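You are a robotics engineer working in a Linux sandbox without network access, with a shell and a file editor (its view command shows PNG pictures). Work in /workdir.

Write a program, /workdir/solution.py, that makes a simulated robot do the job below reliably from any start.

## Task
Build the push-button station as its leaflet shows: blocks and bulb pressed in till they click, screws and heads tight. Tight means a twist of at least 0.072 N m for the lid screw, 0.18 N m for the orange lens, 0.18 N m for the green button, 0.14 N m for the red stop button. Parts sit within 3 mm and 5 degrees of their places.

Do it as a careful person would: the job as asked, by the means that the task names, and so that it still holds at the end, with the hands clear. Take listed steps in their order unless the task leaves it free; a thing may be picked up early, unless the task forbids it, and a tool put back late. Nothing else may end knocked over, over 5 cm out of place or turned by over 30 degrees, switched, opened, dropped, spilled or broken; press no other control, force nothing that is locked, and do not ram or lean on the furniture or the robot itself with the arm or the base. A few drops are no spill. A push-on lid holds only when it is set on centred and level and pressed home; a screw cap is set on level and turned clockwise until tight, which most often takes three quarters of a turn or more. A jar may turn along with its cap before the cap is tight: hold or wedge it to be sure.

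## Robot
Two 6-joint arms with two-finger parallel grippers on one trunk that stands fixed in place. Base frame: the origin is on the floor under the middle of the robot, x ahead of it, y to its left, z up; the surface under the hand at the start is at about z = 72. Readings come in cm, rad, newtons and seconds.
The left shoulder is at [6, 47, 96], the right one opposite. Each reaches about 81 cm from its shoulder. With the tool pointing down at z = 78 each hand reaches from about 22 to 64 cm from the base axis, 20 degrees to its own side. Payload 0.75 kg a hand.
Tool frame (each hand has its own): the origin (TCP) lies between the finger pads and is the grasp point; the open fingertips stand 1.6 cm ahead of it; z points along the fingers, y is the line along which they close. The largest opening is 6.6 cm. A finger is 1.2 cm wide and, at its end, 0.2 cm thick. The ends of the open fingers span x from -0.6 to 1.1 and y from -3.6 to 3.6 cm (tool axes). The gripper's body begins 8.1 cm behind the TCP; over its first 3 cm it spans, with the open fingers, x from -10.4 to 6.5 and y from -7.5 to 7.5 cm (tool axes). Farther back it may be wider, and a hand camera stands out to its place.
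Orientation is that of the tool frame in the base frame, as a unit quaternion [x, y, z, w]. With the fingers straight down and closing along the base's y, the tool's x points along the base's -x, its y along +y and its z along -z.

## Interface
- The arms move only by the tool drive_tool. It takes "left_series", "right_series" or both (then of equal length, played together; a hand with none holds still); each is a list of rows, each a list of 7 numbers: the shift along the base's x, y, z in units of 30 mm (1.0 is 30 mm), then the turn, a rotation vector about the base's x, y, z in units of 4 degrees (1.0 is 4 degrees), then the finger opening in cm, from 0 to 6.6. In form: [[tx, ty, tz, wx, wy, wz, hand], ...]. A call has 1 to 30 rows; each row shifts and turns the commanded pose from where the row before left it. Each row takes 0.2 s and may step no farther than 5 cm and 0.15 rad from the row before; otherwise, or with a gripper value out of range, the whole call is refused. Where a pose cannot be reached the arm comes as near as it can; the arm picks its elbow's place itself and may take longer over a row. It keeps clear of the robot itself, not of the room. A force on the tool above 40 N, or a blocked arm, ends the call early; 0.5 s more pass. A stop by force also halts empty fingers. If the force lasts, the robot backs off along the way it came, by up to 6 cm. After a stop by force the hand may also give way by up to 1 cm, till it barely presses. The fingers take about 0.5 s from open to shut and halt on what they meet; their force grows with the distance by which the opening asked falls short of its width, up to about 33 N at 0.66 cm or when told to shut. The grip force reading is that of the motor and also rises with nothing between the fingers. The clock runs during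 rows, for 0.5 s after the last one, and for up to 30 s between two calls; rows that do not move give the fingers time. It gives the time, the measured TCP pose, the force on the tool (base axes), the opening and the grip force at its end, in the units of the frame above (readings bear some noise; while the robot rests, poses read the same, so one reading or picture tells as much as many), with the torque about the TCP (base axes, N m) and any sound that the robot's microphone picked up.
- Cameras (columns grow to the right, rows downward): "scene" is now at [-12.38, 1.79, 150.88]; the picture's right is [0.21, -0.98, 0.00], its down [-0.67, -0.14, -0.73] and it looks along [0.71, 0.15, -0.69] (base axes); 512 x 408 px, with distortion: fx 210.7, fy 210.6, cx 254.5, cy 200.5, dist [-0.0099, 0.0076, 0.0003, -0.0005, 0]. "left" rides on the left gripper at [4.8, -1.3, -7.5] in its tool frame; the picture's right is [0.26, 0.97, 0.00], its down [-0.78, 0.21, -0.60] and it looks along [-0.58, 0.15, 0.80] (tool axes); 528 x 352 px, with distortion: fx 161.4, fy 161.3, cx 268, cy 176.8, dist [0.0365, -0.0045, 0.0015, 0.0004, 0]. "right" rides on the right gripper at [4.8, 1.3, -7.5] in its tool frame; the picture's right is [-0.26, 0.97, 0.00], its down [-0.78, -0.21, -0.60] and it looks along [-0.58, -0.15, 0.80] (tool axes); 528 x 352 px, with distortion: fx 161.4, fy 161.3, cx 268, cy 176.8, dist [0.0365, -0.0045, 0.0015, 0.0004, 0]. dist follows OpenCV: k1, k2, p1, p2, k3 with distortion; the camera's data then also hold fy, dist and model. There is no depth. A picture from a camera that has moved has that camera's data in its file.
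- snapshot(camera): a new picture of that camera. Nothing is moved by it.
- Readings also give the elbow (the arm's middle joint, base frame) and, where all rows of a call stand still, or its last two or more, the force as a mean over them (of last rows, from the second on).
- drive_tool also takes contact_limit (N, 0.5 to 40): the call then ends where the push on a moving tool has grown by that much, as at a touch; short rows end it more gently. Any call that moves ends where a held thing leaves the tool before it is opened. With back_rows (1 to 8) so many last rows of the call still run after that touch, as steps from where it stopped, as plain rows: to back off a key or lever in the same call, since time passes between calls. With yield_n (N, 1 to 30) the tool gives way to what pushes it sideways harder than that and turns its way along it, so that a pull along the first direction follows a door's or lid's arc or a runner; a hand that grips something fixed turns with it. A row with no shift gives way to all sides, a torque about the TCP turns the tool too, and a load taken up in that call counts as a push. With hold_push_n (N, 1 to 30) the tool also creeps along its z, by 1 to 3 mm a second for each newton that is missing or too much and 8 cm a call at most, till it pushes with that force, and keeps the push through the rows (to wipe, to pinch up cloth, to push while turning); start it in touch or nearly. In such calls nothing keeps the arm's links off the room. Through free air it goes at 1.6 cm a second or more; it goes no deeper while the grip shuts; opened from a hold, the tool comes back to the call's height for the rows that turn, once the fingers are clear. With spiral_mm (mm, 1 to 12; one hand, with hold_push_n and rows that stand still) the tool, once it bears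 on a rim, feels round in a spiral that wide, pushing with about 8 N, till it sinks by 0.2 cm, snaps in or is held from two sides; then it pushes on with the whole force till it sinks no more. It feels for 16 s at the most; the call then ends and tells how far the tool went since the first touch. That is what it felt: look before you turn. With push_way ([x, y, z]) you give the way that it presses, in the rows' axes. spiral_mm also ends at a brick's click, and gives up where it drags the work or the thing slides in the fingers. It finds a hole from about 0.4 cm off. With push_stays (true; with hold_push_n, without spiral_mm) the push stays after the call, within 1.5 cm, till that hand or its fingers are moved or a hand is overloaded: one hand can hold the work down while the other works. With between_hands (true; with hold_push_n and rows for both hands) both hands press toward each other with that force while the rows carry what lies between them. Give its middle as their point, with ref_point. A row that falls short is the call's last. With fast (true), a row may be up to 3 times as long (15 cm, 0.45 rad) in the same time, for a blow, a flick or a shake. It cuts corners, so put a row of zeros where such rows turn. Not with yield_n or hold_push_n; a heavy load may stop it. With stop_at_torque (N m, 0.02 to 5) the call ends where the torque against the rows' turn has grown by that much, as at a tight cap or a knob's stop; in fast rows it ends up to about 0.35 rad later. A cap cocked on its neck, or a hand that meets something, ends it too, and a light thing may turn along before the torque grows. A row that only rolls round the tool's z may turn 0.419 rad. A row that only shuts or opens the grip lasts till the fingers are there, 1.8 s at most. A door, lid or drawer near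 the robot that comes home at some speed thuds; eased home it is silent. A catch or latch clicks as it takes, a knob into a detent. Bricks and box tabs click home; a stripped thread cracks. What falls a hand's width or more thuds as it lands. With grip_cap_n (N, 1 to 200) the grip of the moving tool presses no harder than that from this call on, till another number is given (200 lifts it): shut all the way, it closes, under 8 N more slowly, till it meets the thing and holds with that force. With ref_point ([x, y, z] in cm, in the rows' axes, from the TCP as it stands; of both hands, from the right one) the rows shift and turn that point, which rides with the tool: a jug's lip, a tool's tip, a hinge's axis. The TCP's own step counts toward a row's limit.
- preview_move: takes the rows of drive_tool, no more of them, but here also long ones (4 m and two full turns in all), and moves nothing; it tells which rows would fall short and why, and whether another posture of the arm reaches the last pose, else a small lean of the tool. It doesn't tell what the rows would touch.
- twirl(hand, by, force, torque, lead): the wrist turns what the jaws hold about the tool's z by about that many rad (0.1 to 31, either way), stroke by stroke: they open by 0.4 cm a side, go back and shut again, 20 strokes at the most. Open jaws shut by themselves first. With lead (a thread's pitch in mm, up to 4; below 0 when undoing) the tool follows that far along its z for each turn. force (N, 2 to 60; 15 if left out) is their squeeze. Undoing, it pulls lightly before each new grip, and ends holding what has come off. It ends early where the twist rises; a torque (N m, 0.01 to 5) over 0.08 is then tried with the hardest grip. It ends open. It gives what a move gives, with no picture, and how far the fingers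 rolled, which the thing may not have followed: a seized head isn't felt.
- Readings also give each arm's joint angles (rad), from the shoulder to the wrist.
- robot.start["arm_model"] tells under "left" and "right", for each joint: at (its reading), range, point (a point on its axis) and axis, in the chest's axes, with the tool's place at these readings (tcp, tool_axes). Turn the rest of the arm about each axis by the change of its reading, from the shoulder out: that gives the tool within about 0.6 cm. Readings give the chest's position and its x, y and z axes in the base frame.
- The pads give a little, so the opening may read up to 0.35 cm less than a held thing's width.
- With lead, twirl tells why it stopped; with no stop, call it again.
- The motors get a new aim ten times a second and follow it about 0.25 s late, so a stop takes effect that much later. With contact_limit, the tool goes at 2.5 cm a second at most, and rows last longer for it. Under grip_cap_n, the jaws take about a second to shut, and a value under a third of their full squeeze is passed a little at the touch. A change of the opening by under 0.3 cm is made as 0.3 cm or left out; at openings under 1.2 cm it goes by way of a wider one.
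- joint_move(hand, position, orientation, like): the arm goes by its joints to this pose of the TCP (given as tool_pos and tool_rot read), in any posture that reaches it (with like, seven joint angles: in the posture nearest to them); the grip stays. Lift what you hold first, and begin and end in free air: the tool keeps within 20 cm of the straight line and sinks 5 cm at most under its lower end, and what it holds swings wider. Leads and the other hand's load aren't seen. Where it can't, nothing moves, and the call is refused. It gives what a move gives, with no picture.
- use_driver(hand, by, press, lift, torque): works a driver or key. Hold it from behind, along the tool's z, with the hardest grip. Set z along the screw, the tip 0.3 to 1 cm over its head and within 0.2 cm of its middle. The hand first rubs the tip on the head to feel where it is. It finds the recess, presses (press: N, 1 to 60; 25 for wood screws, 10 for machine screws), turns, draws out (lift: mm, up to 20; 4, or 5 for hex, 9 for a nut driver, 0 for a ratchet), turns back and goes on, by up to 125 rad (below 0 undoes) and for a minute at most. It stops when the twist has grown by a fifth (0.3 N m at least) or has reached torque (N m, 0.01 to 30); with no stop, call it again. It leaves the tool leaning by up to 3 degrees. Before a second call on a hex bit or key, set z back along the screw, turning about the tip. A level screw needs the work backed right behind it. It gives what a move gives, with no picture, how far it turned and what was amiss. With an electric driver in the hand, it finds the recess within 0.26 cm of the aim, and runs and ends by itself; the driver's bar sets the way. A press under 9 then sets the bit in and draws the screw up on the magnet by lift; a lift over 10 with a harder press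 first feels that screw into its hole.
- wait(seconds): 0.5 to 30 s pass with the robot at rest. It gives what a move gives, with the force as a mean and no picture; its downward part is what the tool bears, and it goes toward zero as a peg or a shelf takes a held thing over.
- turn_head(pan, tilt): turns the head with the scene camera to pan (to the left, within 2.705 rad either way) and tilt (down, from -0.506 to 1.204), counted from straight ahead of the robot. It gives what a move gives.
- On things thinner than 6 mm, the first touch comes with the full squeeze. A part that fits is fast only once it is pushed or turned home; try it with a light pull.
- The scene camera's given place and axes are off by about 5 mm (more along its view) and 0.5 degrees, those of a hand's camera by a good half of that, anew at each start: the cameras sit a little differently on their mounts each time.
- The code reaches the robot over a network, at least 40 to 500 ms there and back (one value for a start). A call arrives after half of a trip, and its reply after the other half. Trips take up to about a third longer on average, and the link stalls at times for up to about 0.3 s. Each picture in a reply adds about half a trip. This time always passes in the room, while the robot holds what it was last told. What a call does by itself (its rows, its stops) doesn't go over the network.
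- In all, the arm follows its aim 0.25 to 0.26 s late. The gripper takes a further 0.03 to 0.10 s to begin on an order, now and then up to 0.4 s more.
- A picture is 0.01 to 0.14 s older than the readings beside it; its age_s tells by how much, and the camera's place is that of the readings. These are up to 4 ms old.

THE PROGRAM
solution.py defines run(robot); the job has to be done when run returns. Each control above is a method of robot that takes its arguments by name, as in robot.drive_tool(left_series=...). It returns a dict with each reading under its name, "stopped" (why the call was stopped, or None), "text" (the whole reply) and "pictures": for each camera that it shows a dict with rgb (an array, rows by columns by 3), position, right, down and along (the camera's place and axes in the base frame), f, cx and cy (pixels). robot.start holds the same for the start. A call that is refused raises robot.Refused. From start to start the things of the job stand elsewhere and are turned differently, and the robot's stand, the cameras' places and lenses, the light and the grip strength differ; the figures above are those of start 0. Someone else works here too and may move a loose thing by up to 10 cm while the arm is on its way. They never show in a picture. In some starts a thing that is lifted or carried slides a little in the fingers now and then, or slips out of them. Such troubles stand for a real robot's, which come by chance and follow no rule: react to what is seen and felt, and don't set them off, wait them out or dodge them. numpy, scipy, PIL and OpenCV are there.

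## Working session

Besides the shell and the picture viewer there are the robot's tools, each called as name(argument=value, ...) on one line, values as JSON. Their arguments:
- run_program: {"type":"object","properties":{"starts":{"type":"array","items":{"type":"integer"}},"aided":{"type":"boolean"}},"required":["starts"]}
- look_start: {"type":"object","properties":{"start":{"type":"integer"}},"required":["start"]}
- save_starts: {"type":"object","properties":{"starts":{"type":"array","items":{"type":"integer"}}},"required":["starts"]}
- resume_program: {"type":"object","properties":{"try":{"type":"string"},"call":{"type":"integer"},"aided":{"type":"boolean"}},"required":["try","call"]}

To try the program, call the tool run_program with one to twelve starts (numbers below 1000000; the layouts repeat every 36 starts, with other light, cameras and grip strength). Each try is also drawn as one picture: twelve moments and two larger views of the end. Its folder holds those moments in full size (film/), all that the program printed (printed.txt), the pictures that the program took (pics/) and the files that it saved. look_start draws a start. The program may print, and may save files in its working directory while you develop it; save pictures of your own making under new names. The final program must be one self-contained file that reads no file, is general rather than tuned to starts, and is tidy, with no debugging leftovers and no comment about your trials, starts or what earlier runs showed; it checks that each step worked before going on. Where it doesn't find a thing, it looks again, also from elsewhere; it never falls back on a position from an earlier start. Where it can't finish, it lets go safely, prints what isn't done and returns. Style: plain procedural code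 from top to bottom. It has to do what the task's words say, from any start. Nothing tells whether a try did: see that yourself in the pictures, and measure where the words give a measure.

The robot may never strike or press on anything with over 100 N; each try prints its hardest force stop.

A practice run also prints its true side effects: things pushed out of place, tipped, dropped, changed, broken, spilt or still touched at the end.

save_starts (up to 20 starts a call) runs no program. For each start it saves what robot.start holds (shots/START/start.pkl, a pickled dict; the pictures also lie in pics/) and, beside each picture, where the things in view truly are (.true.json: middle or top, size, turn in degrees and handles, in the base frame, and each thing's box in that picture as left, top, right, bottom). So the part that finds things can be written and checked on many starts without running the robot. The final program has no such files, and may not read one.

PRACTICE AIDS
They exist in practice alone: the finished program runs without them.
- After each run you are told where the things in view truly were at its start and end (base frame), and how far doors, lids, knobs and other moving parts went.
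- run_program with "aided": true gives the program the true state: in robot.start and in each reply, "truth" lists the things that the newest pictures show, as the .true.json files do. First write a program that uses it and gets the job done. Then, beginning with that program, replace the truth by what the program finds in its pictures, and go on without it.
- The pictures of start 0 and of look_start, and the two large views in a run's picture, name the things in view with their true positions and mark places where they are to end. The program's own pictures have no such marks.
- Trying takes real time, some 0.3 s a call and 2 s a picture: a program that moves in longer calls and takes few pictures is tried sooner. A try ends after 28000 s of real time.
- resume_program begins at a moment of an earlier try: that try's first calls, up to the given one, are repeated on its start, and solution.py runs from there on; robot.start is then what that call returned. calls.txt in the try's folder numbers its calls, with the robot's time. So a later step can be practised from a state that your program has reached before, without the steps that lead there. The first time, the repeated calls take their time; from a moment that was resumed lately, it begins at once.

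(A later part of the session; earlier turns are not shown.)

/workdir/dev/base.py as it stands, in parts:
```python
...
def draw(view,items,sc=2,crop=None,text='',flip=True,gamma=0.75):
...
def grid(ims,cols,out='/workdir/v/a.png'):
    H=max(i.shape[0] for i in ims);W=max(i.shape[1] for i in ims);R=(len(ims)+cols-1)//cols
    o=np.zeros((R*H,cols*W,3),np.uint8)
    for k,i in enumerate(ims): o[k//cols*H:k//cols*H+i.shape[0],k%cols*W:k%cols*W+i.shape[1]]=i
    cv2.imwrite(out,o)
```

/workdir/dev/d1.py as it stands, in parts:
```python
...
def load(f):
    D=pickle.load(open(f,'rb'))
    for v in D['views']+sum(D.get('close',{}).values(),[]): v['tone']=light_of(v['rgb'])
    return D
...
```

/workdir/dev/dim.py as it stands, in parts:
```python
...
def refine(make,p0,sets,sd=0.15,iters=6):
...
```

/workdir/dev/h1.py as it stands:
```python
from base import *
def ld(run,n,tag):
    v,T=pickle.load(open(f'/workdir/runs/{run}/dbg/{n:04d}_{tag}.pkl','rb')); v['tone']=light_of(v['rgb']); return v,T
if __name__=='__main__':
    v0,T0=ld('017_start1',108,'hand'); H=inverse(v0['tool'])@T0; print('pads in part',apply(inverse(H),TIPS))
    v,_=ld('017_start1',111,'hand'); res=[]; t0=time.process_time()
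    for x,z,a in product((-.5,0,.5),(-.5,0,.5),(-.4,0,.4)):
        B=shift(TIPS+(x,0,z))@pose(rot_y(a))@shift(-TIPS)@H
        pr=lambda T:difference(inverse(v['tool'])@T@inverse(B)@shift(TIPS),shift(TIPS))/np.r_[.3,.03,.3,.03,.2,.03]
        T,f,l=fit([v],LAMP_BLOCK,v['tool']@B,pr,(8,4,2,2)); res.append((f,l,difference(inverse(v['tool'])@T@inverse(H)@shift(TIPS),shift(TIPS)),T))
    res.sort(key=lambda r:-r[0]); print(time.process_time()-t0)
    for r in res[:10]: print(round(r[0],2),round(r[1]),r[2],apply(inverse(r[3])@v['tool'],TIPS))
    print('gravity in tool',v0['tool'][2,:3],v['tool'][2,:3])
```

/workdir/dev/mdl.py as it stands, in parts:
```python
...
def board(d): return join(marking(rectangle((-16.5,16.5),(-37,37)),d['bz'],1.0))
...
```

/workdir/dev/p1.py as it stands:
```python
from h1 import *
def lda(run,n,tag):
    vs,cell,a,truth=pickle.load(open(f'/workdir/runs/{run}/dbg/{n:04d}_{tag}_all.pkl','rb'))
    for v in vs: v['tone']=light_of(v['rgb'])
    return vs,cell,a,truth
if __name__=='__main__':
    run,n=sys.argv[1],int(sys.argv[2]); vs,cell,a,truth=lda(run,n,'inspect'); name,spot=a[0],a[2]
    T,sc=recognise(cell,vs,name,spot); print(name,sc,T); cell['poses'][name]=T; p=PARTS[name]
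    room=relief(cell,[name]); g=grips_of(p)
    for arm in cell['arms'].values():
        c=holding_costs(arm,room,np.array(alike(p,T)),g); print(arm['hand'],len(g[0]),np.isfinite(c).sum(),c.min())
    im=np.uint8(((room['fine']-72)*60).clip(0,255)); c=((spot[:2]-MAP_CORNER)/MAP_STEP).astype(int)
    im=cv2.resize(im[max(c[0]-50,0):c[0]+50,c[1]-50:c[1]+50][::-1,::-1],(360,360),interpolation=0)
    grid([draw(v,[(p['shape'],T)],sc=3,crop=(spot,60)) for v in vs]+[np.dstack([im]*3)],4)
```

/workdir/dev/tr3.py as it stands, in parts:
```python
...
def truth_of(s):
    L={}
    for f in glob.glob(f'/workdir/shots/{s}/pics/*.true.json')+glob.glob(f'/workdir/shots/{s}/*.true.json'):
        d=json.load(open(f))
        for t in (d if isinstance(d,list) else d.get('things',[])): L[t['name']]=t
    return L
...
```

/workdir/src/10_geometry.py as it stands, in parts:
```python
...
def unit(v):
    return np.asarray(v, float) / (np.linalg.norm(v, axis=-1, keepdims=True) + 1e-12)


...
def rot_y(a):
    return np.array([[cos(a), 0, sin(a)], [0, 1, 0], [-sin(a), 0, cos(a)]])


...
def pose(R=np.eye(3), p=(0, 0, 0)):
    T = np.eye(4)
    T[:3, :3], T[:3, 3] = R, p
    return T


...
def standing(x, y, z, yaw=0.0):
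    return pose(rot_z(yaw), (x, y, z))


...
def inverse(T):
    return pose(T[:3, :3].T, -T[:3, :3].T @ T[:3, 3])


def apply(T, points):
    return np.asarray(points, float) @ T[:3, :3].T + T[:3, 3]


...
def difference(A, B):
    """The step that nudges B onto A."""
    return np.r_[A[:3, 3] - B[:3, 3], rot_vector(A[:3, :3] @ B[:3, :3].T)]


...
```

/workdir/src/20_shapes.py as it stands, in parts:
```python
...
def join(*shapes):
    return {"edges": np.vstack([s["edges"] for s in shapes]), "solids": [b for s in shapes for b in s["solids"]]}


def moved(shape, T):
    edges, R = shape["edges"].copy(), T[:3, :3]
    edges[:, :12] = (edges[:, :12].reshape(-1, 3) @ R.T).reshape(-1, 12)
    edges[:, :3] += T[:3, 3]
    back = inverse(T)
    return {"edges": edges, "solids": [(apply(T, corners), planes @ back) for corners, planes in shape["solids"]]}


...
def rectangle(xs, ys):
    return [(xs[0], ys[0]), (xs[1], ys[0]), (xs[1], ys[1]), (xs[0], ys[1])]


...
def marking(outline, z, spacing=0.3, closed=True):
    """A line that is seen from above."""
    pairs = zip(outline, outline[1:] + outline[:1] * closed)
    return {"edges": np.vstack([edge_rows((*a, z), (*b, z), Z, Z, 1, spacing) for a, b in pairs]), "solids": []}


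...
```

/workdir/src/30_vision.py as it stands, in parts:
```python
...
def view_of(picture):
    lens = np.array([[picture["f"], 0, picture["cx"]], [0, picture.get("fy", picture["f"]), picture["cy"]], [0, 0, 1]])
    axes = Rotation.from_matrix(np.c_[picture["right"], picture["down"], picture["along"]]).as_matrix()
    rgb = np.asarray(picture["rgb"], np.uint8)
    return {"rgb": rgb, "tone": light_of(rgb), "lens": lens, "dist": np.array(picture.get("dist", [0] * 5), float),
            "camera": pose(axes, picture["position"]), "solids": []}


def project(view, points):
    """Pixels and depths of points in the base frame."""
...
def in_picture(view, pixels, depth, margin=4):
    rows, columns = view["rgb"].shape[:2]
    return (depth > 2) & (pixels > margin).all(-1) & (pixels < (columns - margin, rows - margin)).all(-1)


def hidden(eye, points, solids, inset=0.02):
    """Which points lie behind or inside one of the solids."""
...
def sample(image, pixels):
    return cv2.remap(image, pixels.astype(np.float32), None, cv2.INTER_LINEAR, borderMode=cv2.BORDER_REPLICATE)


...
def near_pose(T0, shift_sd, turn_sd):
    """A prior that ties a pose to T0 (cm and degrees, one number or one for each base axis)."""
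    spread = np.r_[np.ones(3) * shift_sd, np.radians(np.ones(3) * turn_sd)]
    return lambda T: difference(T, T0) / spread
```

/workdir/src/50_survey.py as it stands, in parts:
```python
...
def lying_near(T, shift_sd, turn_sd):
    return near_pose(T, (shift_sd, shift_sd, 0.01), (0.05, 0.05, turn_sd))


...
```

View /workdir/v/a.png

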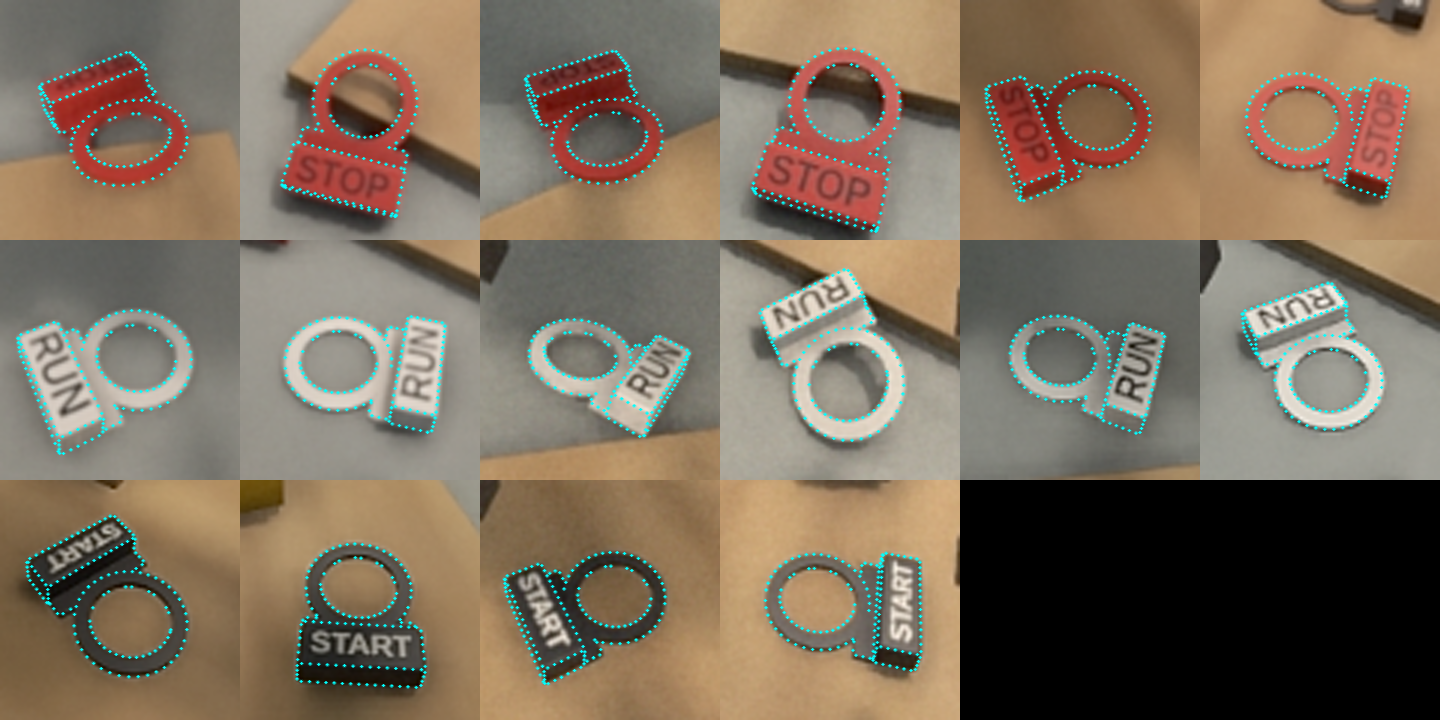

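```bash
cd /workdir/dev && cat > l1.py <<'E'
from dim import *
from PIL import Image
def scene_view(run):
    f=sorted(glob.glob(f'/workdir/runs/{run}/pics/*_scene.png'))[1]
    return view_of({**json.load(open(f[:-3]+'json')),'rgb':np.array(Image.open(f).convert('RGB'))})
def mk(w,h,lean,z0): return moved(join(marking(rectangle((0,h),(-w,w)),0,1.0)),pose(rot_y(lean-pi/2),(0,0,z0)))
def guess(view,board,shape):
    e=shape['edges'][::2]; inward=unit(np.cross(e[:,6:9],e[:,3:6]))
    poses=np.array([board@standing(x,y,TABLE-BOARD_TOP,radians(a)) for x in range(18,34) for y in range(-22,23) for a in range(-24,25,4)])
    white=view['rgb'].min(2).astype(np.float32)
    inside,outside=(sample(white,project(view,(e[:,:3]+k*inward)@poses[:,:3,:3].transpose(0,2,1)+poses[:,None,:3,3])[0]) for k in (0.8,-0.8))
    s=(inside-outside).clip(-30,30).mean(1); return poses[s.argmax()],s.max()
if __name__=='__main__':
  sets=[]; ims=[]; p0=[21,29.7,.47,.1]
  for s in (2,5,24,13,7,32):
    D=load(f'/workdir/runs/016_start{s}/survey.pkl'); v=scene_view(f'016_start{s}'); t0=time.process_time()
    T,sc=guess(v,D['poses']['board'],mk(*p0)); T1,f1,_=fit([v],mk(*p0),T,lying_near(T,1,3),(4,3,2))
    T2,f2,_=fit(D['views'],mk(*p0),T1,lying_near(T1,1,3),(10,5,3)); print(s,sc,apply(inverse(D['poses']['board']),T[:3,3]),f1,difference(T1,T),f2,difference(T2,T1),time.process_time()-t0)
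    sets.append([[v]+D['views'],T2,lying_near(T2,2,3)])
  p=refine(mk,p0,sets,sd=1,iters=8)
  grid([draw(s[0][k],[(mk(*p),s[1])],sc=1)[:250,100:450] for s in sets for k in (0,5)],4)
E
python l1.py
```

```text
2 21.434828 [26.  14.  -0.9] 0.774501617624547 [-1.048 -0.598  0.001  0.    -0.     0.023] 0.6875819385428196 [-0.398 -0.034  0.023  0.001  0.008 -0.018] 0.3247808430000001
5 22.732666 [28.  -7.  -0.9] 0.7695567471380266 [-1.149 -0.339  0.002  0.    -0.     0.056] 0.7134011183154108 [-0.874  0.061 -0.009  0.002  0.008  0.002] 0.22991505199999995
24 23.485203 [27.  -8.  -0.9] 0.7048071575123656 [-0.37   0.155  0.003 -0.    -0.    -0.01 ] 0.6297072656105549 [-1.27   1.025 -0.02   0.     0.005  0.019] 0.23290452299999997
13 27.32978 [25.   6.  -0.9] 0.7737910208743941 [ 0.32  -0.364  0.    -0.     0.    -0.006] 0.6856090786887991 [-0.223  0.614  0.032 -0.     0.007 -0.01 ] 0.23024323100000021
7 27.621922 [25.  -7.  -0.9] 0.7746366065870228 [-0.149 -0.033  0.002 -0.     0.     0.021] 0.7011248821504675 [ 0.245 -0.08   0.028  0.002  0.007  0.002] 0.2311766780000002
32 26.61343 [23.  -7.  -0.9] 0.8328440303995979 [-1.12  -0.012 -0.001 -0.     0.     0.014] 0.6481897502538188 [ 0.755 -0.346  0.004  0.002  0.008 -0.   ] 0.23496399499999976
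0.91 [21.01  30.096  0.518  0.493]
```

View /workdir/v/a.png

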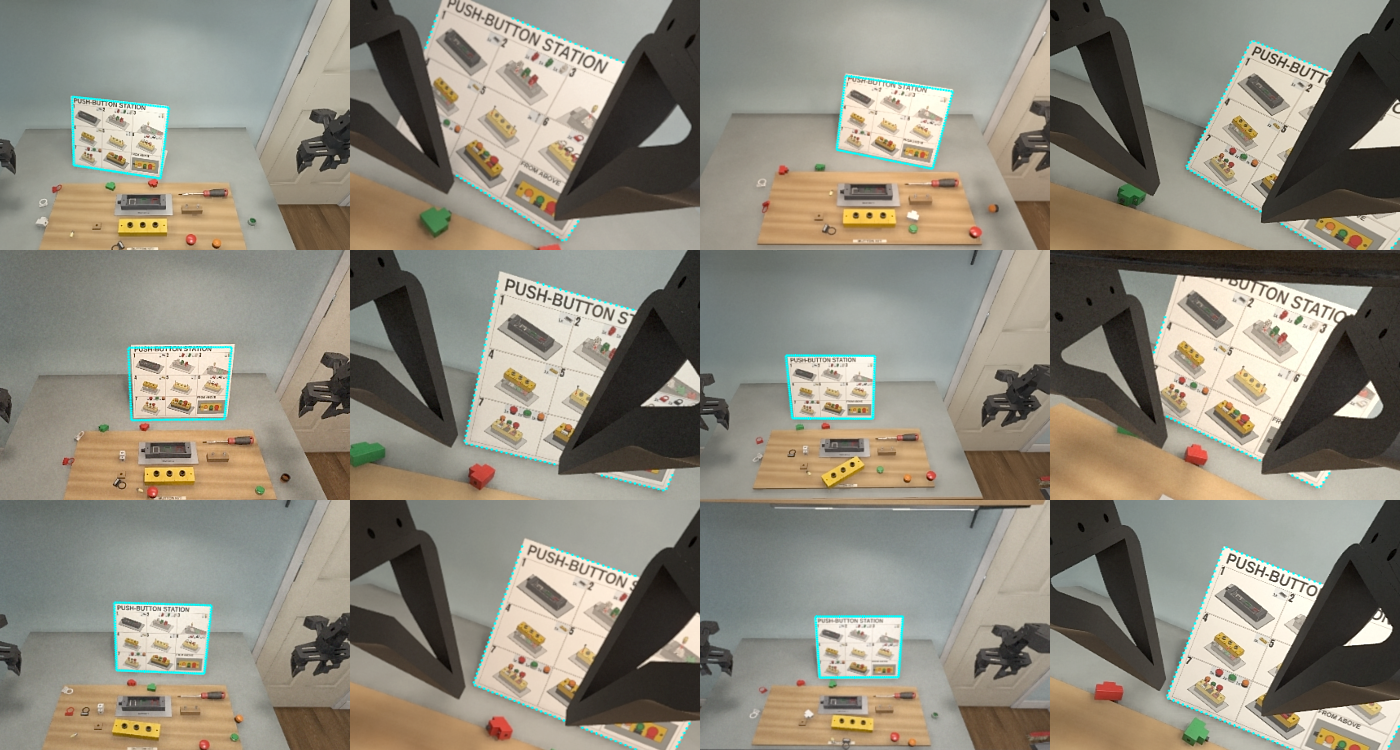

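```bash
cd /workdir/dev && cat > l2.py <<'E'
from l1 import *
from p1 import lda
sh=mk(21,30,pi/6,.5); F=pose(rot_y(pi/6-pi/2),(0,0,.5)); ims=[]
def rect(views,T,k):
    xs,ys=np.meshgrid(np.arange(30,0,-k),np.arange(21,-21,-k),indexing='ij'); acc=0; W=1e-9
    for v in views:
        T2,f,l=fit([v],sh,T,near_pose(T,.5,1),(4,2)); P=apply(T2@F,np.stack([xs,ys,0*xs],-1))
        if l<100 or f<.6: continue
        px,d=project(v,P); w=in_picture(v,px,d)&~hidden(v['camera'][:3,3],P.reshape(-1,3),v['solids']).reshape(d.shape); w=w*(30/d.clip(5))**14
        acc=acc+w[...,None]*sample(v['rgb'],px); W=W+w[...,None]
    return np.uint8(acc/W)[...,::-1]
for s in (32,7,13,24):
    D=load(f'/workdir/runs/016_start{s}/survey.pkl'); v=scene_view(f'016_start{s}')
    T,sc=guess(v,D['poses']['board'],sh); T2,f2,_=fit(D['views'],sh,T,lying_near(T,1,3),(12,6,3)); print(sc,f2,difference(T2,T))
    ims.append(rect(D['views']+sum(D['close'].values(),[]),T2,.06))
grid(ims,2)
E
python l2.py
```

```text
30.0 0.8835952330078984 [ 0.282 -0.321  0.009  0.    -0.001  0.011]
28.581612 0.906255245841237 [ 0.684 -0.089  0.008 -0.001 -0.001  0.021]
29.917778 0.9466836933662337 [-0.317  0.276  0.018  0.    -0.002 -0.016]
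25.199272 0.935491840124131 [-1.346  1.28   0.009  0.001 -0.002 -0.001]
```

View /workdir/v/a.png

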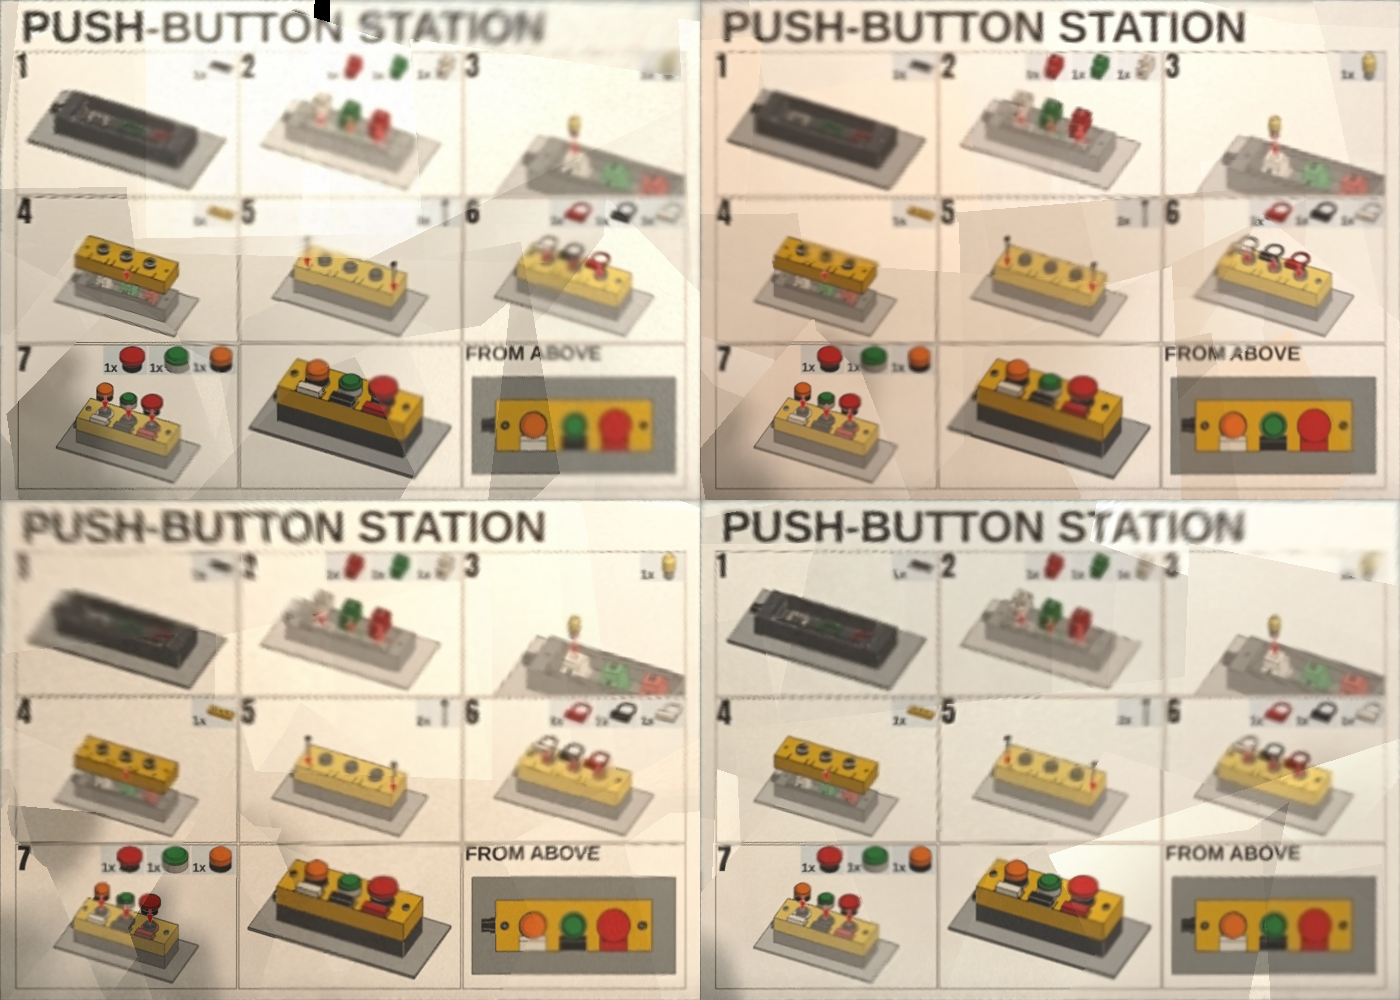

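```bash
cd /workdir/dev && cat > s5.py <<'E'
from dim import *
from p1 import lda
from tr3 import truth_of
print([truth_of(s)['lid screw'] for s in (0,1)])
vs,cell,a,truth=lda('025_start7',176,'check'); print([t for n,t in truth.items() if 'lid' in n])
ims=[]
L=[('025_start0',179),('025_start0',184),('025_start7',148),('025_start7',150),('025_start7',154),('023_start0',184)]
for run,n in L:
    try: v,T=ld(run,n,'hand')
    except Exception: continue
    ims+=[draw(v,it,sc=4,crop=(apply(T,(0,0,2.4)),(23,45)),gamma=.6) for it in ([],[(SCREW,T)])]
_,T=ld('025_start7',176,'check')
for v in vs: ims+=[draw(v,it,sc=8,crop=(apply(T,(0,0,3.6)),(11,22)),gamma=.8) for it in ([],[(SCREW,T)])]
grid(ims,8)
E
python s5.py
```

```text
[{'name': 'lid screw', 'centre': [47.3, -21.2, 74.9], 'size': [0.9, 0.9, 4.0], 'yaw': -90.0, 'tilt': 0, 'foot_top_z': [72.9, 76.9], 'box': [77, 110, 88, 117]}, {'name': 'lid screw', 'centre': [42.3, -26.2, 74.9], 'size': [0.9, 0.9, 4.0], 'yaw': -90.0, 'tilt': 0, 'foot_top_z': [72.9, 76.9], 'box': [15, 86, 33, 93]}]
[{'name': 'station lid', 'centre': [36.7, 2.7, 78.3], 'size': [17.6, 5.8, 3.9], 'yaw': -87.0, 'tilt': 0, 'foot_top_z': [76.4, 80.3]}, {'name': 'lid screw', 'centre': [42.4, -11.7, 78.5], 'size': [0.9, 0.9, 4.0], 'yaw': -90.0, 'tilt': 1, 'foot_top_z': [76.5, 80.5]}, {'name': 'lid screw', 'centre': [42.2, -16.2, 74.9], 'size': [0.9, 0.9, 4.0], 'yaw': -90.0, 'tilt': 0, 'foot_top_z': [72.9, 76.9]}, {'name': 'lid screw', 'centre': [37.1, -5.1, 78.0], 'size': [0.9, 0.9, 4.0], 'yaw': -88.0, 'tilt': 0, 'foot_top_z': [76.0, 80.0]}]
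```

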